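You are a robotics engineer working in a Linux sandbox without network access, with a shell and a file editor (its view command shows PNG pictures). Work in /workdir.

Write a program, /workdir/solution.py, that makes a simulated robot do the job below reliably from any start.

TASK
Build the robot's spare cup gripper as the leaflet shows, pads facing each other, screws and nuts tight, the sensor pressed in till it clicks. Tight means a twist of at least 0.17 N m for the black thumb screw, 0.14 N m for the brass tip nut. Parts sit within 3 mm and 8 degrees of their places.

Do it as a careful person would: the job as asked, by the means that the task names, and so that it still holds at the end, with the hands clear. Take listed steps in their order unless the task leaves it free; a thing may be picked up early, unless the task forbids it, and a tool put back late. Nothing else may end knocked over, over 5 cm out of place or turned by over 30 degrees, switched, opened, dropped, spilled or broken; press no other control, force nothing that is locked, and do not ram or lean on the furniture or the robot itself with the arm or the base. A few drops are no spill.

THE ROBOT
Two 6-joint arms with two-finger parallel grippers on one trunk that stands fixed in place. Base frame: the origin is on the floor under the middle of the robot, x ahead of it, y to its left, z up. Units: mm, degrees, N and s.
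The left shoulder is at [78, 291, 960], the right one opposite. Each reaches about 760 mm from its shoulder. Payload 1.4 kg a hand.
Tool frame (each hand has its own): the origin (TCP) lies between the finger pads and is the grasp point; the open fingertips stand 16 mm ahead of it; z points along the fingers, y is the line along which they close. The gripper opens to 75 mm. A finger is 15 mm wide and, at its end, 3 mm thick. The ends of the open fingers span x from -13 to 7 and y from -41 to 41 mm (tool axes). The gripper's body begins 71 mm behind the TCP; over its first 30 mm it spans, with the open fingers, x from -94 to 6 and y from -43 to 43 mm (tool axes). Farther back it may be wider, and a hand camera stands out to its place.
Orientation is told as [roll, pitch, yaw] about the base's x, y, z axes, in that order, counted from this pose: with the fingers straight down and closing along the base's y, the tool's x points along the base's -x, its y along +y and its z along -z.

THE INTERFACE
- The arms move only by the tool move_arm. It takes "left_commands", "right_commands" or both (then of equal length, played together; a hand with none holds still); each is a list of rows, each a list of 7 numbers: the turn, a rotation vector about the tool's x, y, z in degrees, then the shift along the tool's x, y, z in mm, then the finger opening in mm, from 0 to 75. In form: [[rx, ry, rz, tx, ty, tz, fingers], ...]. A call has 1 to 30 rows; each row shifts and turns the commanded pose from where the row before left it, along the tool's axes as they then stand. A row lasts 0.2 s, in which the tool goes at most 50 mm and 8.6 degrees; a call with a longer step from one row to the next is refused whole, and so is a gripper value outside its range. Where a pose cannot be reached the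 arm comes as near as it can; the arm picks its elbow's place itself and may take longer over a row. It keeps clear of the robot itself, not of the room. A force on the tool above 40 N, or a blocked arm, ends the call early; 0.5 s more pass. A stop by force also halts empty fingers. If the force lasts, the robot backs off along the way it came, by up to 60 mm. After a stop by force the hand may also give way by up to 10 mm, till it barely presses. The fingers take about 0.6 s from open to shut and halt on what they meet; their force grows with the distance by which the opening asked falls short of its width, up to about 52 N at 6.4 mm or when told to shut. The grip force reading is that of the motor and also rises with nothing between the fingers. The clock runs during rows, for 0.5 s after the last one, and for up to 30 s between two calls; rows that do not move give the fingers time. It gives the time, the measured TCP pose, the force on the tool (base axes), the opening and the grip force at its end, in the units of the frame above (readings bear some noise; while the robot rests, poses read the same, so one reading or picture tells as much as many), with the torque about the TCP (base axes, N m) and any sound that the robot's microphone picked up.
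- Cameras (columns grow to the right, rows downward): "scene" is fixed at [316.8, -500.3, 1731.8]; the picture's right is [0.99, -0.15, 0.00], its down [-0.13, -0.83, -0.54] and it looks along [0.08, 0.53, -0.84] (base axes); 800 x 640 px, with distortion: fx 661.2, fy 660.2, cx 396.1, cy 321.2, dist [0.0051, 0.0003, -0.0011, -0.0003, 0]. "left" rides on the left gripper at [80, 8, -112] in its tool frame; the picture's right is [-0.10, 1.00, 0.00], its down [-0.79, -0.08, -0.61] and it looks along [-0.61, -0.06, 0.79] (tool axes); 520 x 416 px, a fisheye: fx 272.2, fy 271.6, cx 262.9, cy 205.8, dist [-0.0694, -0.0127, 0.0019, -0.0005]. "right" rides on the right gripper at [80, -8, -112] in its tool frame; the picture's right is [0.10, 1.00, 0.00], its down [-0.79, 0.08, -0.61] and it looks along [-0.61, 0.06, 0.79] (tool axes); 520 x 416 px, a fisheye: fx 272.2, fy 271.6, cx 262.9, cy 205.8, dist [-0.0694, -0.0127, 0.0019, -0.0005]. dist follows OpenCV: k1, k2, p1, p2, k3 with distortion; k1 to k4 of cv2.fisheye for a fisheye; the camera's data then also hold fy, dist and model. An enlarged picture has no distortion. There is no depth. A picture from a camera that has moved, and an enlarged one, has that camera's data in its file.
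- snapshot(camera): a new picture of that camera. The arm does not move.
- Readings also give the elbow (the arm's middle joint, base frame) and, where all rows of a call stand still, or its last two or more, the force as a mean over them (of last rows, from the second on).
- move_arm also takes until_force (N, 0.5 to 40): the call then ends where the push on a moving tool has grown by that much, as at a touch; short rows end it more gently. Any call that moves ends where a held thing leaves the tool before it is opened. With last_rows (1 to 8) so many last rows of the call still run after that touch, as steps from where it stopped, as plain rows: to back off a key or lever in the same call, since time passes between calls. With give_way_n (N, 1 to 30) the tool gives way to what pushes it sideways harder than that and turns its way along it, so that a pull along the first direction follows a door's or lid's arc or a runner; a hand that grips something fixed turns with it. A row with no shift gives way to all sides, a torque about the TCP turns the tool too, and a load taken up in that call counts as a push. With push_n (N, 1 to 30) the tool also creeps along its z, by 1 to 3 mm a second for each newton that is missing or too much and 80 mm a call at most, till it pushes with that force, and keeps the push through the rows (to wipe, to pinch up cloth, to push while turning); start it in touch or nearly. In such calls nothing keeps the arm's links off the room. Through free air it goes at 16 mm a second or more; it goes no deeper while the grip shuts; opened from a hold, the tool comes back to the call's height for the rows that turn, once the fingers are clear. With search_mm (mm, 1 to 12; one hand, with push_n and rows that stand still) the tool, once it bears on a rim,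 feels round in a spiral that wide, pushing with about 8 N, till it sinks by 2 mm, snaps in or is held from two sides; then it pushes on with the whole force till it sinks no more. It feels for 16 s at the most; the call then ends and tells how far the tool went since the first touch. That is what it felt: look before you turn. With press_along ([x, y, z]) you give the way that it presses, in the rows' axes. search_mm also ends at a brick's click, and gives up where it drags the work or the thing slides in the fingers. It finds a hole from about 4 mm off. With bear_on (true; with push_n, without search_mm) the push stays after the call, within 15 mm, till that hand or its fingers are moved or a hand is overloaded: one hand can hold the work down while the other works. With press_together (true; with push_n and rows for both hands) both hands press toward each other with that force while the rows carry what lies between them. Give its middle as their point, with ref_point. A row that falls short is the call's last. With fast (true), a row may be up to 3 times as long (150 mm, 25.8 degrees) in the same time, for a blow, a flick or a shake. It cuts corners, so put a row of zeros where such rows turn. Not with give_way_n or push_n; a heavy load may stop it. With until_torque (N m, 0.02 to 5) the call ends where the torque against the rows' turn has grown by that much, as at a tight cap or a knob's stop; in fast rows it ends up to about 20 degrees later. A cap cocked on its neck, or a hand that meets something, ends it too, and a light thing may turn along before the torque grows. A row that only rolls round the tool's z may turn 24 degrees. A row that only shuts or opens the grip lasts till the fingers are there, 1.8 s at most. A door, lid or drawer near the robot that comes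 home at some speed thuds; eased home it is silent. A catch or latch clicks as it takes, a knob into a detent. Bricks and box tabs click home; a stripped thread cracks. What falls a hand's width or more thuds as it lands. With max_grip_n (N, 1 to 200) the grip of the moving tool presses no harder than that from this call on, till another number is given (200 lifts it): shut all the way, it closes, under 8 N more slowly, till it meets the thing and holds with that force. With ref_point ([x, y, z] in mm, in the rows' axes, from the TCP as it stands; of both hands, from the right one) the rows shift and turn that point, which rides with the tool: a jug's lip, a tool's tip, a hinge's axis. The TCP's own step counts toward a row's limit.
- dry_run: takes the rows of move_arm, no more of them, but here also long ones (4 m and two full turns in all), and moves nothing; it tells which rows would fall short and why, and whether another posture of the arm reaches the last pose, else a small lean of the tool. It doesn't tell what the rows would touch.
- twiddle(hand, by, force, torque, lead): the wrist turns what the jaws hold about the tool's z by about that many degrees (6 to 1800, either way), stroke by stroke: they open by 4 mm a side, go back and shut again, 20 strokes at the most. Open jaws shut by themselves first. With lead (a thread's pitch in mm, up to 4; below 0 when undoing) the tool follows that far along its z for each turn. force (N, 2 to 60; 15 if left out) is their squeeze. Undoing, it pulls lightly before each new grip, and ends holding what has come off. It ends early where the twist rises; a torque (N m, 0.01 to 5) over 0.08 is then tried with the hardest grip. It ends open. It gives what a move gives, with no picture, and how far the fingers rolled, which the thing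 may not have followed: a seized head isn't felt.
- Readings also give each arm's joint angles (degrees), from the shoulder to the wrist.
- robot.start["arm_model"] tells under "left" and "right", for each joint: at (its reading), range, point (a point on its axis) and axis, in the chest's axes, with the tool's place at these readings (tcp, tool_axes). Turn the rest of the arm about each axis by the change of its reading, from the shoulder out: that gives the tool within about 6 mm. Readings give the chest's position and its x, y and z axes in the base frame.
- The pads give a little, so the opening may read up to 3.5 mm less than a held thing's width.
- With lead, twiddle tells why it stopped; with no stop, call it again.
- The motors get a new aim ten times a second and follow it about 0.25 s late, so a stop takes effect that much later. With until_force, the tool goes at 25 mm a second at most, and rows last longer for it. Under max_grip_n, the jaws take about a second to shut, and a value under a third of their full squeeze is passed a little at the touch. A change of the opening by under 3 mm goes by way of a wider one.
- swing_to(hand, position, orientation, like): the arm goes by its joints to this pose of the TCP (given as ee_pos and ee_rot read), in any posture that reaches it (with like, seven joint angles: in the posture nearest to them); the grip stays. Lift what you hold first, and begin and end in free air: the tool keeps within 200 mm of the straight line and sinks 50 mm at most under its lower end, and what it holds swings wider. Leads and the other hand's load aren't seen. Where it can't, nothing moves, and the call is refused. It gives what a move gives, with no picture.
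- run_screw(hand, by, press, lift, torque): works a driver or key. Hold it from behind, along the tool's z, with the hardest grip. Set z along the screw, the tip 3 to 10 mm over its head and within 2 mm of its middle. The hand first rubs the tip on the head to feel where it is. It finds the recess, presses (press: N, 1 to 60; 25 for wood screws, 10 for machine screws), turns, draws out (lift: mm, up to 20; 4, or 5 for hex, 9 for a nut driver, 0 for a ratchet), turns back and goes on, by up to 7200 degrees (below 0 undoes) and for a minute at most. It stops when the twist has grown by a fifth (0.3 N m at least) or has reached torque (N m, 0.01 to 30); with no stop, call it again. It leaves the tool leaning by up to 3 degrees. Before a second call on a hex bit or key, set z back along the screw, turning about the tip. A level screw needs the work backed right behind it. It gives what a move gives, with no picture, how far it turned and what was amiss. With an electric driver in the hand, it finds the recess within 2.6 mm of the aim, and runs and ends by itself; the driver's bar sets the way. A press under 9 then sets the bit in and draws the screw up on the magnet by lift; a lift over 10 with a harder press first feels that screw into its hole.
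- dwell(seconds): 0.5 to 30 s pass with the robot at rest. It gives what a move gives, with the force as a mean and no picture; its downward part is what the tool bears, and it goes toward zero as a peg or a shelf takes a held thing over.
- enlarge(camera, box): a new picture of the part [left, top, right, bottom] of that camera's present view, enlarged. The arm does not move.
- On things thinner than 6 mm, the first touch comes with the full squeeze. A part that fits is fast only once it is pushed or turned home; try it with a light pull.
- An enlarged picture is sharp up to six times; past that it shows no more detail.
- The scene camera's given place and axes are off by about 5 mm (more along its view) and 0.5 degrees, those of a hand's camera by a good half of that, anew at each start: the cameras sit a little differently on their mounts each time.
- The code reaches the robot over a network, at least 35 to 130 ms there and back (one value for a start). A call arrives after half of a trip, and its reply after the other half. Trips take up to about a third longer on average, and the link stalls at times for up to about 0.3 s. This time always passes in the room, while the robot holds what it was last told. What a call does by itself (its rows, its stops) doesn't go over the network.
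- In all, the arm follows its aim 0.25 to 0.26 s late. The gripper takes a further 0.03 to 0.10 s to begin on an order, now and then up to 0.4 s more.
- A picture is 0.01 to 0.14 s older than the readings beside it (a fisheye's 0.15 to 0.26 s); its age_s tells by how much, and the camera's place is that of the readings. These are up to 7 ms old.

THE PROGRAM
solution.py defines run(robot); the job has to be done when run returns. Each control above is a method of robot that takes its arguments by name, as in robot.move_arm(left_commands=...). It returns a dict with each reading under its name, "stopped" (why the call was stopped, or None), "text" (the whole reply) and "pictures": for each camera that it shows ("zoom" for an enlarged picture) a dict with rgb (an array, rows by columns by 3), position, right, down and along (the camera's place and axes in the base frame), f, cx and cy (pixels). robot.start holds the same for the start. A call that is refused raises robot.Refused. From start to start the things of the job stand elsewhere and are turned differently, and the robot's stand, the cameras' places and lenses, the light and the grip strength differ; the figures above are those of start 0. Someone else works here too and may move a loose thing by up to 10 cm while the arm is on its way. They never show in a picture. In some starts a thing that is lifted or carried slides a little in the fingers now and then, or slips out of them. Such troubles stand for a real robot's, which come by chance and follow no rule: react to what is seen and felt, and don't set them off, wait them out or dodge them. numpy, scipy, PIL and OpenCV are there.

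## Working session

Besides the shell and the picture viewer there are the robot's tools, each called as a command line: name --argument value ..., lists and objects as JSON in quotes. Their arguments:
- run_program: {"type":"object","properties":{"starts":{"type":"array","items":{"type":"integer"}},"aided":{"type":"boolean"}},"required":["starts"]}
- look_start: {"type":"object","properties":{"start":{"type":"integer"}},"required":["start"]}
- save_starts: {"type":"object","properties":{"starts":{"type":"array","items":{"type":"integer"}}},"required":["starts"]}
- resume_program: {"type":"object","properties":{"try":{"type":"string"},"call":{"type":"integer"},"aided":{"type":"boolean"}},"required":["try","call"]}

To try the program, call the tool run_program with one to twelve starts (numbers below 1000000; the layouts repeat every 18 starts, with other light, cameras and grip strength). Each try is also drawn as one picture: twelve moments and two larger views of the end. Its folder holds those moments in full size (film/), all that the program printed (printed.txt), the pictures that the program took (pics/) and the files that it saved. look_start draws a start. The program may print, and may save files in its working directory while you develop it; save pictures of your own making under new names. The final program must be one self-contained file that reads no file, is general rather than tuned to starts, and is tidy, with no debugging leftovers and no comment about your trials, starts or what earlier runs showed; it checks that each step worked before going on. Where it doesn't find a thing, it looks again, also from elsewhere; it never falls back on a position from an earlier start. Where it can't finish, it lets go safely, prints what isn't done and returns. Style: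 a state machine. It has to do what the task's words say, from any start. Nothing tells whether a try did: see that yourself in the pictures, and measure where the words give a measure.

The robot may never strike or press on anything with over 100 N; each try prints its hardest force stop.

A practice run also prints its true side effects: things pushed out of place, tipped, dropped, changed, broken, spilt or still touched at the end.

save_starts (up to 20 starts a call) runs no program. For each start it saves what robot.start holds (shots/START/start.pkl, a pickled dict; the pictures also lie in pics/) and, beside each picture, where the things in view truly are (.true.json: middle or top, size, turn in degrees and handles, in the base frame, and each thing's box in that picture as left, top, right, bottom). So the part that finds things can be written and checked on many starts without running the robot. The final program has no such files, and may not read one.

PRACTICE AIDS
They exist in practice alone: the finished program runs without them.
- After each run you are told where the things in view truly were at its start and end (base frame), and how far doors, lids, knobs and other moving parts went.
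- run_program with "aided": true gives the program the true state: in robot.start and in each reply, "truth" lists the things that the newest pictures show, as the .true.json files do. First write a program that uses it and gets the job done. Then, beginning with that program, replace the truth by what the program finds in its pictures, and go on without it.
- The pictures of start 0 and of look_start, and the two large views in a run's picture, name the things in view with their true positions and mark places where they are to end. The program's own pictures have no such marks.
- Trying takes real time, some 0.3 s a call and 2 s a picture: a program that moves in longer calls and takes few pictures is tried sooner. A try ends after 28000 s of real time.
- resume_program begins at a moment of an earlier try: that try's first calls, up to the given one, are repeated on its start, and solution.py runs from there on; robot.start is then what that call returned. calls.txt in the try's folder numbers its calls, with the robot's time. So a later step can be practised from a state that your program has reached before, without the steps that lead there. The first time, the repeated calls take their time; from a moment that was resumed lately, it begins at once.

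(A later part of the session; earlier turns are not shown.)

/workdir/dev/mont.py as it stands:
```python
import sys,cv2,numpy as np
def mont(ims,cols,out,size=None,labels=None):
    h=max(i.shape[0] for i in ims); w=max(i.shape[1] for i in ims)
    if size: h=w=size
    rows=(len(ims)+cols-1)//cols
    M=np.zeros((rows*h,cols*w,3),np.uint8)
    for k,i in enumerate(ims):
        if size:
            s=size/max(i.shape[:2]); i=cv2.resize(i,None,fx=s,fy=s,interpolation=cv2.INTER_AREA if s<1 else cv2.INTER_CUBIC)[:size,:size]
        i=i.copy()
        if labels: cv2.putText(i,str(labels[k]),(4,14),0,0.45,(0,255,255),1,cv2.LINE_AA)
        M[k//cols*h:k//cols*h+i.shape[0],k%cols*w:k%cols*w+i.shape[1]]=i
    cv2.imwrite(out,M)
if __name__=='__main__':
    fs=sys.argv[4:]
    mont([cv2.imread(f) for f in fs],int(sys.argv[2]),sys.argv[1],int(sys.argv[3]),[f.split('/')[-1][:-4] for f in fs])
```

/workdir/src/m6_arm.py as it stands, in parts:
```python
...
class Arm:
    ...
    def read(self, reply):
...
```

```bash
cd /workdir && cat dev/rs.sh dev/harness.py dev/summ.py dev/lg.sh dev/sf.py dev/ed.py dev/off.py; cat solution.py
```

```text
#!/bin/bash
# rs.sh RUNFOLDER CALL 'stop expression' ['python lines for prepare(job,m)']
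d=/workdir/snap/$(date +%H%M%S); mkdir -p $d; cp /workdir/src/m*.py /workdir/dev/harness.py $d/
cat > /workdir/solution.py <<F
import sys; sys.path.insert(0,'$d')
from harness import *
S['src']='$d'
def prepare(job,m):
    ${4:-pass}
def run(robot): drive(robot,resume=('$1',${2:-0}),stop=lambda job,nm,kind: ${3:-False},prepare=prepare)
F
"""Dev-only logging round the program: wraps robot calls and fits."""
import sys,os,time,pickle,inspect
os.environ.setdefault('OMP_NUM_THREADS','1')
import numpy as np,cv2
np.set_printoptions(precision=2,suppress=True,linewidth=200)
LOG=None; S=dict(n=0,clock=0,pic=0,t0=time.time(),depth=0)
def log(*a):
    global LOG
    if LOG is None: LOG=open('log.txt','w')
    print('%4d %6.1f'%(S['n'],S['clock']),*a,file=LOG,flush=True)
def caller(k=2,n=3):
    out=[]; f=sys._getframe(k)
    while f and len(out)<n:
        nm=f.f_code.co_name
        if nm not in('call','play','w','<listcomp>','<genexpr>','<lambda>','run','slide','shift','call2','sw2','steer'): out.append(nm)
        f=f.f_back
    return '<'.join(out)
class Spy:
    def __init__(s,robot): s._r=robot; s.start=robot.start; s.Refused=robot.Refused; s.last=robot.start
    def __getattr__(s,name):
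        fn=getattr(s._r,name)
        def w(**kw):
            S['n']+=1
            try: r=fn(**kw)
            except s.Refused as e: log('REFUSED',name,e); raise
            S['clock']=r.get('clock',S['clock']); s.last=r
            if name in('enlarge','snapshot'):
                S['pic']+=1
                for p in r['pictures'].values(): p['n']=S['n']; p['cam']=kw['camera']
                return r
            h=kw.get('hand') or ('left' if 'left_commands' in kw else 'right')
            extra=[l for l in r['text'].split('\n') if l and not l.startswith(('left_','right_','chest','clock')) and 'joints allow' not in l]
            o={k:v for k,v in kw.items() if 'commands' not in k}
            log(' ',h[0],name if name!='move_arm' else len(kw[h+'_commands']),caller(2,2),np.array(r[h+'_ee_pos']),'F',np.array(r[h+'_force']),'T',np.array(r[h+'_wrist_torque']),'op',r[h+'_opening'],r[h+'_gripper_force'],o or '',' | '.join(extra))
            return r
        return w
def install(M,save=True):
    """M: list of modules sharing the names."""
    m0=M[0]; init=m0.View.__init__
    def vinit(self,picture,*a,**k): init(self,picture,*a,**k); self.n=picture.get('n',0); self.cam=picture.get('cam','?')
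    m0.View.__init__=vinit
    def wrapfit(fn,name):
        sig=inspect.signature(fn)
        def w(*a,**k):
            S['depth']+=1; t=time.time()
            try: F=fn(*a,**k)
            finally: S['depth']-=1
            if S['depth']==0 and not S.get('quiet'):
                b=sig.bind(*a,**k); b.apply_defaults(); A=b.arguments; fr=A['frame'] if 'frame' in A else min(A['frames'],key=lambda f:m0.gap(f,F.frame)[1])
                nm=A['group'][0][0].name; d=np.r_[F.frame[:3,3]-fr[:3,3],m0.turn_of(F.frame[:3,:3]@fr[:3,:3].T)]
                log('   fit',nm,caller(2,2),[(v.cam[0],v.n) for v in A['views']],'score %.2f n %d'%(F.score,F.count),'d',d,'%.2fs'%(time.time()-t))
                if save:
                    rec=dict(name=nm,who=caller(2,3),views=[dict(n=v.n,cam=v.cam,camera=v.camera,f=v.f,centre=v.centre,screens=[(s.name,p,g,s.blocks if s.name in('arm','jaws') else None) for s,p,g in v.screens],px=m0.Outline(v,A['group'],F.frame,A['blockers'],6).pixels(F.frame).astype(np.float32)) for v in A['views']],group=[(s.name,p) for s,p in A['group']],frame=F.frame,start=fr,slack=A['slack'],score=F.score,info=F.information,blockers=[(s.name,p,g) for s,p,g in A['blockers']])
                    with open('fits.pkl','ab') as f: pickle.dump(rec,f)
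            return F
        return w
    for name in('fit','search'):
        w=wrapfit(getattr(m0,name),name)
        for m in M:
            if hasattr(m,name): setattr(m,name,w)
def mods():
    import glob,importlib
    d=S.get('src','/workdir/src'); sys.path.insert(0,d)
    return [importlib.import_module(os.path.basename(f)[:-3]) for f in sorted(glob.glob(d+'/m*.py'))][::-1]

def drive(robot,resume=None,stop=None,hook=None,prepare=None):
    """Run the job with logging and checkpoints. resume: run folder whose checkpoint at this clock is loaded."""
    import glob,traceback
    M=mods(); install(M); m=M[0]; spy=Spy(robot)
    for x in M: x.log=log; x.print=lambda *a: log('PRINT',*a)
    cv2.setNumThreads(1)
    fixed={'robot':spy}
    for k in m.KINDS+[m.BOARD]: fixed['k'+k.name]=k; fixed['s'+k.name]=k.shape
    for s in (m.HOUSING,m.CRADLE,m.LEAFLET): fixed['s'+s.name]=s
    ids={id(v):k for k,v in fixed.items()}
    class P(pickle.Pickler):
        def persistent_id(s,o): return ids.get(id(o))
    class U(pickle.Unpickler):
        def persistent_load(s,k): return fixed[k]
    def enter(job,state):
        h=job.handling; nm=state.__name__; kind=h.kind.name if h and nm not in('choose','take_stock') else ''
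        log('STATE',nm,kind,'real %.0f cpu %.0f'%(time.time()-S['t0'],time.process_time()))
        for lens in [job.cell.lens]+[a.lens for a in job.cell.arms]: lens['rgb']=np.zeros(np.shape(lens['rgb'])[:2]+(0,))
        with open('ck_%d_%.1f.pkl'%(S['n'],S['clock']),'wb') as f: P(f).dump((job,nm,S['n']))
        if stop and stop(job,nm,kind): return None
        return state()
    m.Job.enter=enter; state=None
    QF=open('q.txt','w'); call=m.Cell.call; sw=m.Cell.sight_work
    def call2(cell,name,**k):
        r=call(cell,name,**k)
        for a in cell.arms:
            if a.side+'_commands' in k: print('m',S['n'],a.side,*a.chain.inverse(a.reading)[0][0].round(3),*a.chain.inverse(a.aim)[0][0].round(3),*a.force,*a.torque,file=QF,flush=True)
        return r
    def sw2(cell,arm,views,*a):
        ok=sw(cell,arm,views,*a)
        if ok: print('s',S['n'],arm.side,*arm.chain.inverse(arm.reading)[0][0].round(3),*arm.chain.inverse(arm.tool())[0][0].round(3),*(arm.tool()-arm.reading)[:3,3].round(2),file=QF,flush=True)
        return ok
    m.Cell.call=call2; m.Cell.sight_work=sw2
    if robot.start.get('clock',1)>0:
        job,nm,S['n']=U(open(glob.glob('/workdir/runs/%s/ck_%d_*.pkl'%resume)[0],'rb')).load(); state=getattr(job,nm)
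        for a in job.cell.arms:
            if a.side+'_ee_pos' in robot.start: a.read(robot.start)
    else: job=m.Job(spy)
    if prepare: state=prepare(job,m) or state
    try: hook(job,m) if hook else job.run(state)
    except Exception: log(traceback.format_exc()); print(traceback.format_exc()[-600:])
    print('seated',sum(bool(s.part) for st in job.steps for s in st),'real %.0f cpu %.0f'%(time.time()-S['t0'],time.process_time()))
"""summ.py 032 [starts]: one compact story per run."""
import sys,glob,re
for d in sorted(glob.glob('/workdir/runs/%s_*'%sys.argv[1])):
    if sys.argv[2:] and d.split('start')[1] not in sys.argv[2:]: continue
    out=[]; dips=0; winds=0; last=''
    for l in open(d+'/log.txt'):
        w=l.split()
        if 'Error' in l: out.append('ERROR '+l.strip()[:90])
        if len(w)<3 or not w[0].isdigit(): continue
        last=w[0]+'@'+w[1]
        if w[2]=='PLAN':
            mm=re.match(r'.*PLAN (.*) (left|right) cost (\S+) lean \[(.*), (.*)\] (\w+)',l)
            out.append('| %s %s%s %s%s'%(w[0],{'seat':'','relay':'*','rough':'**'}.get(mm[6],mm[6]+' '),mm[1].split()[-1],mm[2][0],mm[4]+('' if abs(int(mm[4])-int(mm[5]))<3 else '/'+mm[5])))
        if w[2]=='DIP' and w[3]!='0': dips+=1
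        if w[2]=='WIND': winds+=1
        if w[2] in('STATE','SETBACK'):
            if dips: out.append('+%d'%dips)
            if winds: out.append('w%d'%winds)
            dips=winds=0
        if w[2]=='SETBACK': out.append('!!%s %s!!'%(w[0],' '.join(w[3:]).replace('the ','')[:70]))
        if w[2]=='NOTE': out.append('(%s %s)'%(w[0],' '.join(w[3:])[:70]))
        if w[2]=='SEATED':
            mm=re.match(r'.*SEATED .*? ([\d.]+) \[(.*)\]',l); v=[float(x) for x in mm[2].split()]
            if float(mm[1])<0.45 or max(map(abs,v[:3]))>1.5: out.append('?%s%s'%(mm[1],[round(x,1) for x in v[:3]]))
        if 'heard' in l and 'snap' not in l: out.append('<%s %s>'%(w[0],l.split('heard')[1].split()[1]))
        if re.search('force on the|blocked|out of reach',l) and w[2]!='SETBACK' and w[2]!='PRINT': out.append('<%s %s>'%(w[0],re.search('force on the|blocked|out of reach',l)[0].split()[0]))
    print('==',d.split('start')[1],'L%d'%(int(d.split('start')[1])%18),last,' '.join(out))
#!/bin/bash
# lg.sh 012s0 from to [grep pattern]
d=$(ls -d /workdir/runs/${1/s/_start})
awk -v a=$2 -v b=$3 '$1>=a && $1<=b' $d/log.txt | grep -E "${4:-.}" | sed -E 's/ T \[[^]]*\]//; s/ +/ /g; s/\[ /[/g; s/ \]/]/g; s/ [0-9.]+s$//; s/'"'"'//g; s/^ ?([0-9]+) [0-9.]+ /\1 /' | cut -c1-${W:-170}
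"""show fits: sf.py RUN cols size n1 n2 ... (call numbers, or a:b ranges); prefix r = raw"""
import sys,pickle,glob,cv2,numpy as np
from mont import mont
def fits(run):
    out=[]
    try:
        with open(run+'/fits.pkl','rb') as f:
            while True: out.append(pickle.load(f))
    except (EOFError,FileNotFoundError,pickle.UnpicklingError): pass
    return out
def picmap(run):
    calls=[l.split() for l in open(run+'/calls.txt')]
    ns=[int(c[0]) for c in calls if c[3] in('enlarge','snapshot')]
    fs=[f for f in sorted(glob.glob(run+'/pics/*.png'),key=lambda f:int(f.split('/')[-1].split('_')[0])) if not f.split('/')[-1].startswith('000_')]
    return dict(zip(ns[len(ns)-len(fs):],fs))
def rundir(a): return sorted(glob.glob('/workdir/runs/'+a.replace('s','_start') +('' if 's' in a else '_*')))[0]
if __name__=='__main__':
    run=rundir(sys.argv[1]); pm=picmap(run); F=fits(run); ims=[]; labs=[]
    for a in sys.argv[4:]:
        raw=a[0]=='r'; a=a.lstrip('r')
        ns=[n for n in pm if int(a.split(':')[0])<=n<=int(a.split(':')[-1])]
        for n in ns:
            im=cv2.imread(pm[n]); lab=str(n); last={}
            for r in F:
                for v in r['views']:
                    if v['n']==n: last[r['name']]=(r,v)
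            for k,(r,v) in enumerate(last.values()):
                lab+=' %s %.2f'%(r['name'],r['score'])
                if not raw:
                    for p in v['px']: cv2.circle(im,(int(p[0]*16),int(p[1]*16)),14,[(0,255,0),(255,0,255),(0,255,255),(255,255,0)][k%4],-1,cv2.LINE_AA,4)
            ims.append(np.ascontiguousarray(im[::-1,::-1]) if im.shape[0]==im.shape[1] else im); labs.append(lab)
    mont(ims,int(sys.argv[2]),'/workdir/view/m.png',int(sys.argv[3]),labs)
import glob
def path(k): return glob.glob('/workdir/src/%s*.py'%k)[0]
def edit(k,*pairs):
    p=path(k); s=open(p).read()
    for a,b in zip(pairs[::2],pairs[1::2]):
        assert s.count(a)==1,(p,a,s.count(a))
        s=s.replace(a,b)
    open(p,'w').write(s)
def redef(k,name,text):
    """Replace the def called name (first match) by text."""
    import re
    p=path(k); L=open(p).read().split('\n')
    i=[n for n,l in enumerate(L) if re.match(r'\s*(def|class) %s\\b'.replace('\\\\','\\')%name,l)][0]; ind=len(L[i])-len(L[i].lstrip()); j=i+1
    while j<len(L) and (not L[j].strip() or len(L[j])-len(L[j].lstrip())>ind): j+=1
    while not L[j-1].strip(): j-=1
    if not text: j+=1
    L[i:j]=text.strip('\n').split('\n') if text else []
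    open(p,'w').write('\n'.join(L))
"""Load a checkpoint offline; replay recorded pictures."""
from util import *
import glob,json,harness
from sf import picmap,rundir,fits
M=harness.mods(); m=M[0]
class Rep:
    class Refused(Exception): pass
    def __init__(s,run): s.pm=picmap(run); s.n=0
    def pic(s,n):
        f=s.pm[n]; j=json.load(open(f[:-4]+'.json')); j['rgb']=cv2.imread(f)[...,::-1].copy(); return j
    def enlarge(s,camera,box):
        s.n=min(k for k in s.pm if k>s.n); return dict(text='',stopped=None,pictures=dict(zoom=s.pic(s.n)))
def load(a,n):
    run=rundir(a); R=Rep(run); fixed={'robot':R}
    for k in m.KINDS+[m.BOARD]: fixed['k'+k.name]=k; fixed['s'+k.name]=k.shape
    for s in (m.HOUSING,m.CRADLE,m.LEAFLET): fixed['s'+s.name]=s
    class U(pickle.Unpickler):
        def persistent_load(s,k): return fixed[k]
    fs=sorted(glob.glob(run+'/ck_*.pkl'),key=lambda f:int(f.split('ck_')[1].split('_')[0]))
    f=[f for f in fs if int(f.split('ck_')[1].split('_')[0])<=n][-1]
    job,nm,R.n=U(open(f,'rb')).load(); return job,nm,R
SH={k.name:k.shape for k in m.KINDS+[m.BOARD]}; SH.update({s.name:s for s in (m.HOUSING,m.CRADLE,m.LEAFLET,m.platform_shape(),m.wrist_shape())})
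def refit_data(a,n,name=None):
    """The recorded fits that use picture n: views, group, start frame, slack, blockers, result."""
    run=rundir(a); R=Rep(run); out=[]
    for r in fits(run):
        if any(v['n']==n for v in r['views']) and name in (None,r['name']): out.append(revive(r,R))
    return out
def revive(r,R):
    V=[]
    for v in r['views']:
        sc=[]
        for nm,p,g,b in v['screens']:
            if b is None: s=SH[nm]
            else: s=m.Shape(nm); s.blocks=b
            sc.append((s,p,g))
        V.append(m.View(R.pic(v['n']),v['camera'],sc)); V[-1].n=v['n']
    return dict(r,views=V,group=[(SH[s],p) for s,p in r['group']],blockers=[(SH[s],p,g) for s,p,g in r['blockers']])
def over(v,group,frame,blockers=(),im=None,col=(0,255,0),sp=6,z=1):
    im=cv2.resize(v.rgb[...,::-1],None,fx=z,fy=z,interpolation=cv2.INTER_CUBIC) if im is None else im
    for p in m.Outline(v,group,frame,blockers,sp).pixels(frame): cv2.circle(im,tuple(int(((c+.5)*z-.5)*16) for c in p),14,col,-1,cv2.LINE_AA,4)
    return im
def up(im): return np.ascontiguousarray(im[::-1,::-1]) if im.shape[0]==im.shape[1] else im
import sys; sys.path.insert(0,'/workdir/snap/053741')
from harness import *
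S['src']='/workdir/snap/053741'
def prepare(job,m):
    pass
def run(robot): drive(robot,resume=('none',0),stop=lambda job,nm,kind: time.time()-S['t0']>3000,prepare=prepare)
```

```bash
cd /workdir && cat > dev/build.py <<'E'
"""Concatenate src/m*.py into one tidy solution.py."""
import glob,re,sys,ast
out=[]
for f in sorted(glob.glob('/workdir/src/m*.py')):
    L=[l for l in open(f).read().split('\n') if not re.match(r'from m\w+ import \*|\s*def log\(|\s*log\(|DEBUG|\s*if DEBUG',l)]
    out.append('\n'.join(L).strip('\n'))
text='\n\n\n'.join(out)+'\n'
text=re.sub(r'(# -{20,}\n)\n+(?=(def|class|@))',r'\1\n',text)
ast.parse(text)
dest=sys.argv[1] if sys.argv[1:] else '/workdir/solution.py'
open(dest,'w').write(text); print(dest,len(text.split('\n')),'lines; longest',max(map(len,text.split('\n'))))
E
python dev/build.py /tmp/sol.py; python dev/summ.py 032
```

```text
/tmp/sol.py 2424 lines; longest 144
== 126 L0 1785@2116.3 | 41 pinion l20 +2 | 105 rack l20 | 150 rack l35 | 192 dowel l-1 | 227 dowel l1 | 261 cover l20 | 319 screw l20 w24 | 413 screw l25 w31 !!554 jaws lost thumb screw!! w7 | 600 sensor l20 <629 pop> | 633 *finger r25 <662 force> | 666 finger l26 +3 ?0.79[3.3, 0.0, -0.3] | 773 *finger r40 <796 force> | 800 finger l26 +11 !!1118 finger does not go in!! <1129 force> | 1133 finger l26 +1 | 1191 *pad r20 <1216 force> | 1220 pad l21 +1 | 1281 pad r50 <1450 force> +7 ?0.83[-1.7, -0.3, -0.3] | 1475 plate l-10 !!1480 tip plate is not where it was seen!! | 1480 plate l0 ?0.76[2.2, -0.3, 1.3] | 1562 plate l20 ?0.73[-2.0, -0.4, -0.1] | 1623 nut r40 w17 | 1738 *nut r25 <1761 force> | 1765 nut l10
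== 127 L1 1356@1784.5 | 40 pinion l10 +1 | 98 rack l0 | 134 rack l24 +2 | 205 dowel l-1 | 233 dowel l-1 +1 ?0.29[-0.1, 0.6, 0.2] | 279 cover l0 | 335 screw l0 w22 | 429 screw l30 w27 !!554 jaws lost thumb screw!! w6 | 591 *sensor r20 <627 force> | 631 sensor l9 | 668 finger l25 | 715 *finger r20 <737 force> | 741 finger l-20 | 809 pad l41 | 859 *pad r20 <882 force> | 886 pad l11 ?0.8[0.8, -1.6, 0.2] | 934 plate l20 +8 | 1082 plate l35 +2 | 1163 nut l10 w12 !!1235 jaws lost tip nut!! w1 !!1251 jaws lost tip nut!! w5 !!1272 jaws lost tip nut!! w1 !!1284 jaws lost tip nut!! w1 !!1301 jaws lost tip nut!! w1 !!1318 jaws lost tip nut!! w10 !!1356 jaws lost tip nut!!
== 128 L2 830@680.7 | 60 pinion l40 | 110 rack l35 | 160 *rack l35 <185 force> | 189 rack r25 +8 | 439 dowel r0 <459 thud> !!459 right arm was stopped on its way: stopped in row 11 (right hand): held!! | 465 dowel r0 +11 !!757 dowel does not go in!! <768 force> | 772 dowel r0 !!791 jaws did not close on dowel!! | 791 dowel r1 !!802 jaws did not close on dowel!! | 802 dowel r1 !!812 jaws did not close on dowel!! | 812 dowel r1 !!821 jaws did not close on dowel!! | 821 dowel r1 !!830 jaws did not close on dowel!!
== 129 L3 1813@2091.3 | 34 pinion r35 +3 | 117 rack l40 | 178 **rack l60 <195 force> !!199 no jaw rack is in sight!! | 209 rack r30 ?0.66[-2.5, -0.2, -0.1] | 266 dowel r-30 +1 | 313 dowel l45 | 346 *cover l40 <367 force> | 371 cover r35 +8 | 563 screw r20 w17 | 651 screw l40 +2 w51 | 834 sensor l30 | 877 finger r25 ?0.78[2.2, -0.1, -0.1] | 956 *finger l40 <973 force> | 977 finger l40 | 1056 pad r30 +1 | 1134 pad r46 +7 | 1331 plate r30 | 1381 *plate r20 <1400 force> | 1404 plate l40 | 1458 nut r30 w33 | 1598 *nut r-10 <1626 force> | 1630 nut l40 +1 w25
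== 131 L5 1903@1958.7 | 39 pinion l20 | 89 rack l20 | 124 rack l40 +2 | 202 dowel l-1 | 240 dowel r30 | 293 cover l19 ?0.53[0.3, -0.7, 2.1] | 345 screw l0 w23 !!448 jaws lost thumb screw!! w7 | 483 screw r25 +2 w25 | 600 sensor r35 | 640 *finger r0 <657 force> | 661 finger l20 +12 !!953 finger does not go in!! <964 force> | 968 finger l21 | 1046 *finger r30 <1070 force> | 1074 finger l25 ?0.89[3.4, -0.1, 0.7] | 1166 *pad r1 <1183 force> | 1187 pad l20 +11 !!1421 pad does not go in!! <1430 force> | 1434 pad l21 +7 | 1588 pad r46 +11 !!1878 pad does not go in!! <1881 force> !!1881 right arm was stopped on its way: stopped in row 23 (right hand): forc!! <1883 force> <1884 force> <1886 force> <1887 force> <1888 force> <1889 force> <1890 force> | 1894 pad r46 !!1898 pad is not where it was seen!!
== 133 L7 1767@2028.7 | 62 pinion l25 | 94 rack l20 | 138 rack l40 +3 | 232 dowel r0 +7 | 380 dowel l35 +1 | 419 cover l30 | 476 screw r20 w21 | 558 screw r40 w22 | 658 sensor r25 | 688 finger r40 | 742 finger l50 ?0.78[4.0, -0.6, -0.4] | 838 pad r30 +6 | 985 *pad r0 <1010 force> | 1014 pad l30 +11 !!1267 pad does not go in!! <1278 force> | 1282 pad l32 +1 | 1350 plate l25 +1 | 1422 **plate r-20 <1444 force> | 1448 plate r25 +1 | 1507 nut r25 !!1511 tip nut is not where it was seen!! | 1520 nut r25 !!1523 tip nut is not where it was seen!! | 1531 nut r25 w21 | 1640 nut r35 w30
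== 135 L9 2090@2097.6 | 46 pinion l20 | 86 rack l25 | 133 rack l40 | 174 dowel l-20 +4 | 263 dowel l35 +11 !!415 dowel does not go in!! <426 force> | 430 dowel l30 ?0.11[-0.1, 0.1, -0.0] | 471 cover l30 | 571 screw r35 w30 | 706 *screw r40/-32 <726 force> | 730 screw l29/-40 +11 !!969 thumb screw does not go in!! <980 force> | 984 screw l29/-40 +1 w25 | 1102 sensor l20 | 1127 *finger r30 <1154 force> | 1158 finger l20 | 1225 *finger r50 !!1230 finger lies otherwise than was thought!! | 1234 *finger r55 <1253 force> | 1257 *finger l60/-30 !!1262 finger is not where it was seen!! | 1266 finger l25 !!1270 finger is not where it was seen!! | 1270 finger l35 +4 | 1403 pad l-20 +11 !!1677 pad does not go in!! <1688 force> | 1692 pad l-20 +2 ?0.43[-2.3, 0.4, 1.5] | 1787 *pad r40/-50 <1811 force> | 1815 pad l30 +11 !!2090 pad does not go in!!
== 136 L10 2397@2314.5 | 39 pinion r30 | 85 rack r20 | 120 *rack l40 <155 force> | 159 rack r25 ?0.62[3.6, 0.5, -0.1] | 235 dowel r0 +2 | 334 dowel r0 +11 | 626 cover r0 | 731 screw r0 w27 | 865 screw r20 +11 !!1144 thumb screw does not go in!! <1155 force> | 1159 screw r20 +11 !!1449 thumb screw does not go in!! <1456 force> | 1460 screw r20 w17 | 1560 sensor r25 | 1594 finger r10 ?0.75[-1.7, 0.7, -0.1] | 1650 finger r25 !!1670 jaws did not close on finger!! | 1670 finger r26 !!1674 finger is not where it was seen!! | 1674 *finger r20 <1701 force> | 1705 finger r-35/55 | 1767 **pad r36 <1793 force> | 1797 pad r1 | 1850 **pad r35 <1878 force> | 1882 pad r10 +1 | 1930 plate r10 +1 | 1989 plate r35 +3 | 2061 nut r20 w14 | 2171 nut r25 +9
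== 138 L12 1919@2140.4 | 36 pinion l10 | 96 rack l10 ?0.65[-2.8, 0.1, -0.0] | 130 *rack l20 !!146 jaw rack slipped out of jaws!! | 152 rack l20 +1 | 204 dowel l-1 +2 | 260 dowel r-29 +2 ?0.0[0.0, 0.0, 0.0] | 338 cover l20 | 392 screw r25 w23 | 496 screw l30 w22 | 585 sensor l10 | 615 finger r40 | 682 *finger r10 <707 force> | 711 finger l-20 ?0.66[-2.0, 0.0, 0.2] | 784 *pad r0 <811 force> | 815 pad l10 +11 !!1097 pad does not go in!! <1107 force> | 1111 pad l11 +11 !!1354 pad does not go in!! <1361 force> | 1365 pad l11 +2 ?0.67[-2.5, 0.5, -0.4] | 1432 **pad r30 | 1457 pad l20 | 1489 plate l25 !!1507 left arm was stopped on its way: stopped in row 8 (left hand): held th!! | 1513 plate r40 | 1567 *plate l10 !!1572 tip plate is not where it was seen!! | 1577 plate l25 +3 | 1682 nut r35 w14 !!1784 jaws lost tip nut!! <1788 out> w1 !!1801 jaws lost tip nut!! w16 !!1850 jaws lost tip nut!! w1 !!1867 jaws lost tip nut!! w1 !!1884 jaws lost tip nut!! w1 !!1901 jaws lost tip nut!! <1907 out> <1908 out> w1 !!1919 jaws lost tip nut!!
== 140 L14 543@824.0 | 50 pinion l0 | 95 rack l0 +1 | 136 rack l0 | 174 dowel l0 | 203 dowel l0 | 231 cover l0 ?0.34[0.4, -0.4, 0.7] | 294 screw l25 w14 !!371 thumb screw is not tight!! w8 !!400 thumb screw is not tight!! w7 !!425 thumb screw is not tight!! w7 !!452 thumb screw is not tight!! w7 !!477 thumb screw is not tight!! w7 !!506 thumb screw is not tight!! w11 !!543 thumb screw is not tight!!
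== 141 L15 187@188.6 | 40 **pad l35 <78 force> | 82 pinion l25 !!85 pinion is not where it was seen!! | 98 pinion l25 !!102 pinion is not where it was seen!! | 116 pinion l25 !!119 pinion is not where it was seen!! | 133 pinion l25 !!136 pinion is not where it was seen!! | 150 pinion l25 !!153 pinion is not where it was seen!! | 167 pinion l25 !!170 pinion is not where it was seen!! | 184 pinion l25 !!187 pinion is not where it was seen!!
== 143 L17 637@604.8 | 35 *finger l35 <71 force> | 75 pinion l25 | 109 rack l20 | 158 rack l25 +11 | 364 dowel l-20 | 414 dowel l35 | 446 cover l30 ?0.29[-0.5, -0.3, 0.4] | 528 screw l30 !!532 thumb screw is not where it was seen!! | 532 screw r40 !!550 right hand's camera could not be calibrated!! | 550 screw r40 !!568 right hand's camera could not be calibrated!! | 568 screw r40 !!585 right hand's camera could not be calibrated!! | 585 screw r40 !!602 right hand's camera could not be calibrated!! | 602 screw r40 !!619 right hand's camera could not be calibrated!! | 619 screw r40 !!637 right hand's camera could not be calibrated!!
```

```bash
cd /workdir && cat src/m2_kin.py
```

```text
from m1_geom import *


# ----------------------------------------------------------------------------
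# Kinematics of one arm
# ----------------------------------------------------------------------------

class Chain:
    """Forward and inverse kinematics, from the arm model that the robot reports."""

    MOVING = [0, 1, 3, 4, 5, 6]
    SQUARE = np.array([0.0, 0, 90, 90, 90, 0])

    def __init__(self, model, chest):
        self.limits = np.array(model["range"])[self.MOVING]
        self.zero = np.array(model["at"])[self.MOVING]
        self.points = np.array(model["point"])[self.MOVING] + chest
        self.axes = unit(np.array(model["axis"])[self.MOVING])
        self.tool = pose(np.add(model["tcp"], chest),
                         Rotation.from_matrix(np.transpose(model["tool_axes"])).as_matrix())
        self.tool, self.points, self.axes = self.forward(self.SQUARE)
        self.zero = self.SQUARE
        self.base = np.r_[self.points[0, :2], self.points[1, 2]]
        self.signs = np.sign([self.axes[0, 2], self.axes[4, 0], self.axes[5, 2]])
        wrist = np.r_[self.points[5, :2], self.points[4, 2]]
        forearm = self.points[3] - self.points[2]
        self.wrist_in_tool = apply(inv(self.tool), wrist)
        self.shoulder_out = self.points[1, 0] - self.points[0, 0]
        self.upper_length = norm(self.points[2] - self.points[1])
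        self.fore_length = norm(forearm)
        self.fore_rise = np.arctan2(forearm[2], forearm[0])
        self.wrist_length = self.points[3, 2] - wrist[2]

    def forward(self, joints):
        """The tool's pose, and a point on and the direction of each joint's axis."""
        carried, points, axes = np.eye(4), [], []
        for point, axis, angle in zip(self.points, self.axes, joints - self.zero):
            points.append(apply(carried, point))
            axes.append(carried[:3, :3] @ axis)
            rotation = turn(axis * angle)
            carried = carried @ pose(point - rotation @ point, rotation)
        return carried @ self.tool, np.array(points), np.array(axes)

    def inverse(self, tools):
        """Joint angles for many tool poses, and the degrees that each has to spare (below 0: out of reach)."""
        tools = np.asarray(tools).reshape(-1, 4, 4)
        wrist = tools[:, :3, :3] @ self.wrist_in_tool + tools[:, :3, 3] - self.base
        heading = np.arctan2(wrist[:, 1], wrist[:, 0])
        out = np.stack([np.cos(heading), np.sin(heading), 0 * heading], 1)
        side = np.stack([-out[:, 1], out[:, 0], 0 * heading], 1)
        along = tools[:, :3, 2]
        lean = np.arctan2((along * out).sum(1), -along[:, 2])
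        swing = np.arcsin(np.clip((along * side).sum(1), -1, 1))
        cross_axis = out * np.cos(lean)[:, None] + UP * np.sin(lean)[:, None]
        roll = np.arctan2(-(cross_axis * tools[:, :3, 1]).sum(1), -(cross_axis * tools[:, :3, 0]).sum(1))
        far = norm(wrist[:, :2]) - self.shoulder_out - self.wrist_length * np.sin(lean)
        high = wrist[:, 2] + self.wrist_length * np.cos(lean)
        upper, fore = self.upper_length, self.fore_length
        cosine = (far ** 2 + high ** 2 - upper ** 2 - fore ** 2) / (2 * upper * fore)
        bend = np.arccos(np.clip(cosine, -1, 1))
        shoulder = np.arctan2(far, high) - np.arctan2(fore * np.sin(bend), upper + fore * np.cos(bend))
        elbow = bend + self.fore_rise
        joints = np.degrees(np.stack([heading * self.signs[0], shoulder, elbow, np.pi - lean - shoulder - elbow,
                                      np.pi / 2 + swing * self.signs[1], roll * self.signs[2]], 1))
        spare = np.minimum(joints - self.limits[:, 0], self.limits[:, 1] - joints).min(1)
        stretch = (upper + fore - np.hypot(far, high)) * 0.6
        return joints, np.minimum(np.minimum(spare, stretch), (norm(wrist[:, :2]) - 110) * 0.5)


class Calibration:
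    """Learns where the hand camera truly is at given joint readings, from sightings of the housing.

    Unknowns: a small misplacement before and after each joint, and each joint's offset, sag and gain.
    """

    MASSES = np.array([1.3, 1.0, 0.45, 0.4, 0.6])
    MIDDLE = np.array([0.0, 30, 80, 50, 90, 0])
    PLAY = np.array([0.17, 0.06, 0.06, 0.12, 0.15, 0.15])
    SPREAD = np.r_[[12, 12, 6, 0.8, 0.8, 1.0], np.tile([0.8, 0.8, 0.8, 0.35, 0.35, 0.35], 5),
                   [3, 3, 3, 0.5, 0.5, 0.5], [1.5, 1.5, 1.5, 3, 3, 3], [0.01, 0.1, 0.2, 0.5, 0.5, 0.5], [0.2] * 6]

    def __init__(self, chain, mount):
        self.chain, self.mount = chain, mount
        self.errors = np.zeros(len(self.SPREAD))
        self.doubt = np.diag(self.SPREAD ** 2)
        self.sightings = []

    def loads(self, joints):
        tool, points, axes = self.chain.forward(joints)
        centres = np.vstack([(points[1:4] + points[2:5]) / 2, points[5], apply(tool, (-44, 0, -90))])
        levers = centres[None] - points[:, None]
        moments = (axes[:, None, 1] * levers[..., 0] - axes[:, None, 0] * levers[..., 1]) * self.MASSES * 9.81e-3
        return np.triu(moments, -1).sum(1)

    def camera(self, joints, with_jacobian=False):
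        chain, loads, travel = self.chain, self.loads(joints), (joints - self.MIDDLE) / 60
        links, (offset, sag, gain) = self.errors[:42].reshape(7, 6), self.errors[42:].reshape(3, 6)
        angles = joints - chain.zero + offset + sag * loads + gain * travel
        end = chain.tool @ self.mount
        legs = np.diff(np.vstack([np.zeros(3), chain.points, end[:3, 3]]), axis=0)
        frames, carried = [], np.eye(4)
        for k in range(7):
            carried = carried @ pose(legs[k] + links[k, :3], turn(links[k, 3:]))
            frames.append(carried)
            carried = carried @ pose(axes=turn(chain.axes[k] * angles[k]) if k < 6 else end[:3, :3])
        if not with_jacobian:
            return carried
        blocks = [carry_step(inv(carried) @ frame) for frame in frames]
        turns = np.stack([block[:, 3:] @ axis for block, axis in zip(blocks, chain.axes)], 1)
        return carried, np.hstack(blocks + [turns, turns * loads, turns * travel])

    def uncertainty(self, joints):
        """The covariance of a step of the predicted camera."""
        jacobian = self.camera(joints, True)[1]
        play = jacobian[:, 42:48] * self.PLAY
        return jacobian @ self.doubt @ jacobian.T + play @ play.T

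    def learn(self, joints, camera, covariance):
        self.sightings = [old for old in self.sightings if np.abs(old["joints"] - joints).max() > 6]
        self.sightings.append({"joints": joints, "camera": camera, "covariance": covariance})
        young = len(self.sightings) < 25
        for _ in range(3 if young else 1):
            for sighting in self.sightings if young else self.sightings[-1:]:
                predicted, jacobian = self.camera(sighting["joints"], True)
                play = jacobian[:, 42:48] * self.PLAY
                sighting.update(jacobian=jacobian, weight=np.linalg.inv(sighting["covariance"] + play @ play.T),
                                target=step_of(inv(predicted) @ sighting["camera"]) + jacobian @ self.errors)
            jacobians, weights, targets = (np.array([sighting[key] for sighting in self.sightings])
                                           for key in ("jacobian", "weight", "target"))
            trust = np.ones(len(targets))
            for _ in range(4):
                weighted = (weights @ jacobians * trust[:, None, None]).reshape(-1, len(self.errors))
                self.doubt = np.linalg.inv(weighted.T @ jacobians.reshape(weighted.shape) + np.diag(self.SPREAD ** -2.0))
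                self.errors = self.doubt @ weighted.T @ targets.ravel()
                misses = targets - jacobians @ self.errors
                trust = 1 / (1 + np.einsum("ni,nij,nj->n", misses, weights, misses) / 25)
```

```bash
cd /workdir && W=200 dev/lg.sh 032s131 1187 1300 "DIP|align|grasp|fit (pad|finger|jaw)" | cut -c1-190 | head -70
```

```text
1187 fit pad fit_resting<identify [(r, 1187)] score 0.85 n 198 d [-0.28 -0.68 0.22 -0.05 -0.39 -0.25]
1187 fit pad refit<recognise [(r, 1187)] score 0.85 n 198 d [-0.04 -0.01 0.2 -0. -0.09 -0.02]
1192 fit pad refit<recognise [(l, 1192)] score 0.84 n 207 d [1.29 1. -0.96 -0.08 -0.43 0.17]
1198 fit pad refit<pick [(l, 1198)] score 0.83 n 314 d [1.62 -0.1 -1.38 -0.29 -1.03 0.16]
1205 fit jaw rack search_along<sight_tower [(l, 1204), (s, 1205)] score 0.71 n 156 d [0.01 -0.24 0.08 -0.22 0.16 -0.48]
1205 fit jaw rack search_along<sight_tower [(l, 1204), (s, 1205)] score 0.70 n 155 d [0.4 -0.23 0.06 -0.21 -0.77 -0.64]
1205 fit finger sight_tower<sight_seat [(l, 1204), (s, 1205)] score 0.79 n 125 d [-0.05 -0.12 -0.03 -0.12 0.09 -0.19]
1205 fit pad sight_held<sight [(l, 1204), (s, 1205)] score 0.73 n 151 d [0.14 -0.38 0.19 1.72 0.26 -0.29]
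1205 grasp change [0.65 -0.04 -0.24 0.34 1.72 0.24]
1208 fit jaw rack search_along<sight_tower [(l, 1207), (s, 1208)] score 0.73 n 158 d [0.03 0.11 0.11 0.03 -0.02 -0.17]
1208 fit finger sight_tower<sight_seat [(l, 1207), (s, 1208)] score 0.78 n 105 d [0.01 -0.03 0. -0.08 0.05 0.08]
1208 fit pad sight_held<sight [(l, 1207), (s, 1208)] score 0.71 n 207 d [-0.02 0.15 -0.01 -0.23 -0.01 0.17]
1208 grasp change [0.01 0.01 -0.02 -0.07 -0.23 -0.16]
1208 align [-1.49 -0.53 50.83] [-0.52 -0.56 -0.13]
1213 fit jaw rack search_along<sight_tower [(l, 1212), (s, 1213)] score 0.76 n 151 d [0.03 0.41 0.12 0.19 -0.03 -0.33]
1213 fit finger sight_tower<sight_seat [(l, 1212), (s, 1213)] score 0.82 n 96 d [0.01 -0.01 0.01 -0.02 0.04 0.02]
1213 fit pad sight_held<sight [(l, 1212), (s, 1213)] score 0.71 n 207 d [-0.01 0.19 0.09 -0.16 0.01 -0.21]
1213 grasp change [0.05 -0.04 -0.13 0.09 -0.16 0.19]
1213 align [-0.18 -0.16 47.88] [-0.5 -0.33 -0.11]
1216 fit jaw rack search_along<sight_tower [(l, 1215), (s, 1216)] score 0.75 n 153 d [0.02 0.35 0.07 0.31 0.02 -0.14]
1216 fit finger sight_tower<sight_seat [(l, 1215), (s, 1216)] score 0.80 n 97 d [0.04 0.02 -0.01 0.08 -0.03 0.12]
1216 fit pad sight_held<sight [(l, 1215), (s, 1216)] score 0.71 n 195 d [-0.03 0.05 -0.01 -0.07 -0.03 0.01]
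1216 grasp change [0.01 -0.01 0. -0.03 -0.07 -0.]
1216 DIP 0 46 [-0.83 1.32 -44.89 0.06 0.77 -0.28] [-0.1 0.5 10.4]
1219 fit jaw rack search_along<sight_tower [(l, 1218), (s, 1219)] score 0.75 n 153 d [0.04 0.72 0.2 0.28 0.1 -0.37]
1219 fit jaw rack search_along<sight_tower [(l, 1218), (s, 1219)] score 0.75 n 152 d [0.47 0.37 0.18 0.32 -0.88 -0.54]
1219 fit finger sight_tower<sight_seat [(l, 1218), (s, 1219)] score 0.82 n 95 d [0.03 0.07 -0. -0.11 0.04 0.2]
1219 fit pad sight_held<sight [(l, 1218), (s, 1219)] score 0.71 n 201 d [0.04 -0.05 -0.01 -0.11 -0.02 0.34]
1219 grasp change [-0.11 0.09 0.03 -0.13 -0.1 -0.31]
1219 align [0.38 -0.12 45.95] [-0.2 -0.41 0.6]
1226 fit jaw rack search_along<sight_tower [(l, 1225), (s, 1226)] score 0.76 n 152 d [0.02 0.32 0.03 0.39 0.08 -0.34]
1226 fit jaw rack search_along<sight_tower [(l, 1225), (s, 1226)] score 0.76 n 152 d [0.5 0.32 0.02 0.4 -0.94 -0.45]
1226 fit finger sight_tower<sight_seat [(l, 1225), (s, 1226)] score 0.81 n 97 d [0.03 0.07 -0.01 0.2 0.01 0.06]
1226 fit pad sight_held<sight [(l, 1225), (s, 1226)] score 0.71 n 192 d [-0.02 -0.05 -0.04 0.1 0.02 -0.26]
1226 grasp change [0.03 -0.06 0.04 0.1 0.1 0.24]
1226 DIP 1 46 [-0.27 2.12 -44.88 0.04 0.13 0.38] [-0.2 0.6 11.5]
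1229 fit jaw rack search_along<sight_tower [(l, 1228), (s, 1229)] score 0.74 n 152 d [0.05 0.44 0.3 0.34 0.1 -0.34]
1229 fit jaw rack search_along<sight_tower [(l, 1228), (s, 1229)] score 0.73 n 152 d [0.48 0.43 0.27 0.35 -0.88 -0.51]
1229 fit finger sight_tower<sight_seat [(l, 1228), (s, 1229)] score 0.84 n 97 d [0.01 0.1 -0.02 -0.23 0.03 0.1]
1229 fit pad sight_held<sight [(l, 1228), (s, 1229)] score 0.72 n 197 d [-0.01 0.04 0.03 0.02 -0. -0.05]
1229 grasp change [0.04 -0.01 -0.04 0.02 0.02 0.05]
1229 align [-1.77 -0.45 45.12] [0.32 0.05 -0.15]
1235 fit jaw rack search_along<sight_tower [(l, 1234), (s, 1235)] score 0.76 n 160 d [0.02 0.63 0.24 0.27 0.06 -0.37]
1235 fit jaw rack search_along<sight_tower [(l, 1234), (s, 1235)] score 0.76 n 159 d [0.5 0.64 0.23 0.28 -0.96 -0.5]
1235 fit finger sight_tower<sight_seat [(l, 1234), (s, 1235)] score 0.84 n 97 d [0.03 0.04 -0.01 0.02 -0. -0.04]
1235 fit pad sight_held<sight [(l, 1234), (s, 1235)] score 0.72 n 201 d [-0.01 -0.1 -0.06 -0.03 -0.01 -0.06]
1235 grasp change [-0.1 -0.01 0.09 0.01 -0.03 0.06]
1235 align [-1.47 -0.67 45.81] [0.3 0.21 0.01]
1241 fit jaw rack search_along<sight_tower [(l, 1240), (s, 1241)] score 0.77 n 160 d [-0.15 0.43 0.34 0.23 0.14 -0.25]
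1241 fit finger sight_tower<sight_seat [(l, 1240), (s, 1241)] score 0.83 n 97 d [0.01 0.08 -0.01 0. -0.02 -0.01]
1241 fit pad sight_held<sight [(l, 1240), (s, 1241)] score 0.71 n 201 d [0. -0.06 -0.04 0.02 0.05 0.01]
1241 grasp change [-0.03 -0.02 0.05 0.04 0.02 -0.03]
1241 align [-1.61 -0.43 45.63] [0.03 0.24 0.01]
1248 fit jaw rack search_along<sight_tower [(l, 1247), (s, 1248)] score 0.74 n 160 d [-0.09 0.75 0.16 0.7 0.06 -0.2]
1248 fit finger sight_tower<sight_seat [(l, 1247), (s, 1248)] score 0.80 n 97 d [0.01 0.03 -0.01 0.23 -0.05 -0.14]
1248 fit pad sight_held<sight [(l, 1247), (s, 1248)] score 0.72 n 190 d [0.01 -0.03 0.02 0.12 -0.03 0.03]
1248 grasp change [0.04 0.03 -0.02 -0.04 0.11 -0.02]
1248 DIP 2 46 [-1.45 1.77 -44.99 0.06 0.89 -0.26] [0.8 -0.9 12.1]
1251 fit jaw rack search_along<sight_tower [(l, 1250), (s, 1251)] score 0.77 n 160 d [-0.02 0.6 0.2 0.28 0.1 -0.15]
1251 fit jaw rack search_along<sight_tower [(l, 1250), (s, 1251)] score 0.77 n 159 d [0.42 0.59 0.17 0.3 -0.89 -0.29]
1251 fit finger sight_tower<sight_seat [(l, 1250), (s, 1251)] score 0.81 n 97 d [-0.01 -0.02 0.01 -0.03 0.04 0.]
1251 fit pad sight_held<sight [(l, 1250), (s, 1251)] score 0.72 n 191 d [-0.03 0.16 0.08 -0.11 -0.05 -0.]
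1251 grasp change [0.05 0.01 -0.12 -0.04 -0.11 0.02]
1251 align [-1.87 0.55 44.97] [-0.28 -0.1 0.15]
1257 fit jaw rack search_along<sight_tower [(l, 1256), (s, 1257)] score 0.76 n 154 d [-0.02 0.38 0.17 0.07 0.03 -0.41]
1257 fit jaw rack search_along<sight_tower [(l, 1256), (s, 1257)] score 0.76 n 154 d [0.42 0.03 0.15 0.09 -0.96 -0.57]
1257 fit finger sight_tower<sight_seat [(l, 1256), (s, 1257)] score 0.86 n 93 d [0.02 -0. -0.04 -0.18 0.02 0.13]
1257 fit pad sight_held<sight [(l, 1256), (s, 1257)] score 0.69 n 197 d [0.01 -0.14 -0.06 0.15 -0.01 0.]
1257 grasp change [-0.02 0.01 0.09 -0.01 0.15 0.]
1257 align [-1.22 1.17 45.44] [0.8 0.03 0.13]
```

```bash
cd /workdir && W=200 dev/lg.sh 032s131 1205 1290 "DIP|align| l " | cut -c1-150 | head -70; python dev/sf.py 032s131 3 520 1212 1215 1225 r1212 r1215 r1216
```

```text
1206 l 4 settle<bring [482.8 131.2 899.9] F [-2.1 0.2 -0.2] op 30.8 50.7 
1208 align [-1.49 -0.53 50.83] [-0.52 -0.56 -0.13]
1209 l 1 settle<bring [484. 130.2 898.3] F [-3.7 1.9 -0.6] op 30.8 50.7 
1210 l 1 settle<bring [483.6 131.2 897.8] F [0.7 -0.1 -0.6] op 30.8 51.0 
1211 l 1 settle<bring [483.9 131.4 896.8] F [-4. 1.4 -1.3] op 30.8 51.3 
1213 align [-0.18 -0.16 47.88] [-0.5 -0.33 -0.11]
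1214 l 6 sink<enter [481.9 130.9 892.5] F [-0.1 0.5 10.4] op 30.8 50.8 {until_force: 16} 
1216 DIP 0 46 [-0.83 1.32 -44.89 0.06 0.77 -0.28] [-0.1 0.5 10.4]
1217 l 1 enter<insert [483.8 129.6 895.2] F [-2.3 1.2 -0.2] op 30.8 50.9 
1219 align [0.38 -0.12 45.95] [-0.2 -0.41 0.6]
1220 l 1 settle<bring [481.9 129.3 896.6] F [-3.6 1.6 -1.1] op 30.8 50.6 
1221 l 1 settle<bring [482. 131.5 895.5] F [-0.3 -0.8 0.8] op 30.8 51.3 
1222 l 1 settle<bring [481.5 129.5 894.7] F [-3.2 0.8 -0.7] op 30.8 51.2 
1223 l 1 settle<bring [482. 131. 895.1] F [-1.7 0.6 0.1] op 30.8 50.8 
1224 l 5 sink<enter [481.3 129.5 892.4] F [-0.2 0.6 11.5] op 30.8 50.6 {until_force: 16} 
1226 DIP 1 46 [-0.27 2.12 -44.88 0.04 0.13 0.38] [-0.2 0.6 11.5]
1227 l 1 enter<insert [482.4 129.9 894.] F [-3.7 1.3 -0.7] op 30.8 51.1 
1229 align [-1.77 -0.45 45.12] [0.32 0.05 -0.15]
1230 l 1 settle<bring [482.6 130.5 894.5] F [-3.1 0.5 -1.3] op 30.8 51.1 
1231 l 1 settle<bring [482.7 130.4 894.6] F [-2.7 0.8 -1.3] op 30.8 50.9 
1232 l 1 settle<bring [482.9 130.9 894.8] F [-0.7 -0.2 -1.] op 30.8 50.8 
1233 l 1 settle<bring [482.9 130.9 894.8] F [-0.6 -0.3 -0.8] op 30.8 50.3 
1235 align [-1.47 -0.67 45.81] [0.3 0.21 0.01]
1236 l 1 settle<bring [482.4 132.4 894.9] F [1.3 -0.5 0.2] op 30.8 50.8 
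1237 l 1 settle<bring [482.1 131.9 894.1] F [-0.1 -0.3 1.] op 30.8 51.1 
1238 l 1 settle<bring [483. 131.9 894.6] F [-3.1 0.6 -0.2] op 30.8 51.5 
1239 l 1 settle<bring [482.8 132. 894.6] F [-3. 1.4 -1.] op 30.8 50.8 
1241 align [-1.61 -0.43 45.63] [0.03 0.24 0.01]
1242 l 1 settle<bring [482.7 133.1 894.5] F [2.9 -0.7 1.5] op 30.8 51.2 
1243 l 1 settle<bring [482.8 133.4 894.5] F [1.7 -0.9 0.6] op 30.8 51.8 
1244 l 1 settle<bring [482.8 133.3 894.5] F [3.4 -1.8 2.3] op 30.8 50.6 
1245 l 1 settle<bring [482.7 133. 894.2] F [2.8 -1.6 4.1] op 30.8 50.8 
1246 l 5 sink<enter [482.2 132.5 892.4] F [0.8 -0.9 12.1] op 30.8 51.1 {until_force: 16} 
1248 DIP 2 46 [-1.45 1.77 -44.99 0.06 0.89 -0.26] [0.8 -0.9 12.1]
1249 l 1 enter<insert [482. 131. 893.7] F [-1.7 0.6 1.6] op 30.8 50.6 
1251 align [-1.87 0.55 44.97] [-0.28 -0.1 0.15]
1252 l 1 settle<bring [482.6 131. 894.] F [-2.8 1.4 -0.7] op 30.8 51.5 
1253 l 1 settle<bring [482.7 131. 894.4] F [-3.4 1. -0.6] op 30.8 50.7 
1254 l 1 settle<bring [482.6 131.6 894.5] F [-2.9 1.9 -0.5] op 30.8 50.9 
1255 l 1 settle<bring [482.4 131.2 894.6] F [-0.9 1. 0.5] op 30.8 50.8 
1257 align [-1.22 1.17 45.44] [0.8 0.03 0.13]
1258 l 1 settle<bring [482.2 131.8 894.4] F [2.5 -1.3 1.9] op 30.8 50.6 
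1259 l 1 settle<bring [482. 131. 894.1] F [2.9 -0.1 2.4] op 30.8 50.9 
1260 l 1 settle<bring [481.9 131.7 894.1] F [3.1 -0.4 2.6] op 30.8 50.5 
1261 l 1 settle<bring [483. 131.1 895.3] F [-2.5 0.7 0.1] op 30.8 51.2 
1263 align [-0.8 -1.17 46.44] [-0.11 0.02 0.06]
1264 l 1 settle<bring [482.7 133. 894.6] F [-0.2 -0.5 0.5] op 30.8 51.4 
1265 l 1 settle<bring [482.5 133.2 894.2] F [3. -0.9 3.2] op 30.8 50.9 
1266 l 1 settle<bring [482.4 133.2 894.2] F [2.2 -0.4 2.8] op 30.8 51.1 
1267 l 1 settle<bring [482.4 133.2 894.2] F [2.6 -1.5 3.7] op 30.8 51.1 
1268 l 5 sink<enter [482.4 132.6 892.2] F [-1.8 0.2 8.8] op 30.8 50.7 {until_force: 16} 
1270 DIP 3 46 [-1.79 1.76 -45.06 -0.08 1.09 -0.13] [-1.8 0.2 8.8]
1271 l 1 enter<insert [483.3 131.9 893.8] F [-3.3 1.5 -0.8] op 30.8 51.1 
1273 align [-0.36 1.17 45.17] [0.4 0.24 0.14]
1274 l 1 settle<bring [482.8 132.3 894.9] F [4. -1.4 0.3] op 30.8 51.1 
1275 l 1 settle<bring [482.4 131.5 893.8] F [1.9 -0.2 2.6] op 30.8 50.7 
1276 l 1 settle<bring [482.4 131.5 893.8] F [1.3 -0.3 2.8] op 30.8 51.4 
1277 l 1 settle<bring [482.4 131.5 893.7] F [-0.2 0.3 1.4] op 30.8 50.8 
1279 align [-0.76 1.72 45.] [-0.29 -0.04 0.4]
1280 l 1 settle<bring [481.7 130.8 894.] F [3.8 0.4 3.5] op 30.8 51.5 
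1281 l 1 settle<bring [481.2 129.8 894.1] F [-3.2 0.7 -1.1] op 30.8 50.9 
1282 l 1 settle<bring [482.1 130.2 895.1] F [-3. 0.1 -1.2] op 30.8 51.2 
1283 l 1 settle<bring [480.5 129.4 894.6] F [3. -1.6 2.3] op 30.8 50.5 
1285 align [-3.01 -0.24 45.04] [0.52 0.16 0.06]
1286 l 1 settle<bring [481.2 131.1 894.2] F [1.3 0. 0.8] op 30.8 50.9 
1287 l 1 settle<bring [480.9 130.1 894.] F [0.5 -0.1 0.5] op 30.8 51.2 
1288 l 1 settle<bring [480.9 130.1 894.] F [-0.2 -1.3 -0.3] op 30.8 50.9 
1289 l 1 settle<bring [480.9 130.2 894.3] F [1.5 -1.6 0.5] op 30.8 51.0 
1290 l 4 sink<enter [481.2 130.5 892.4] F [-3.1 1.5 8.] op 30.8 51.0 {until_force: 16} 
```

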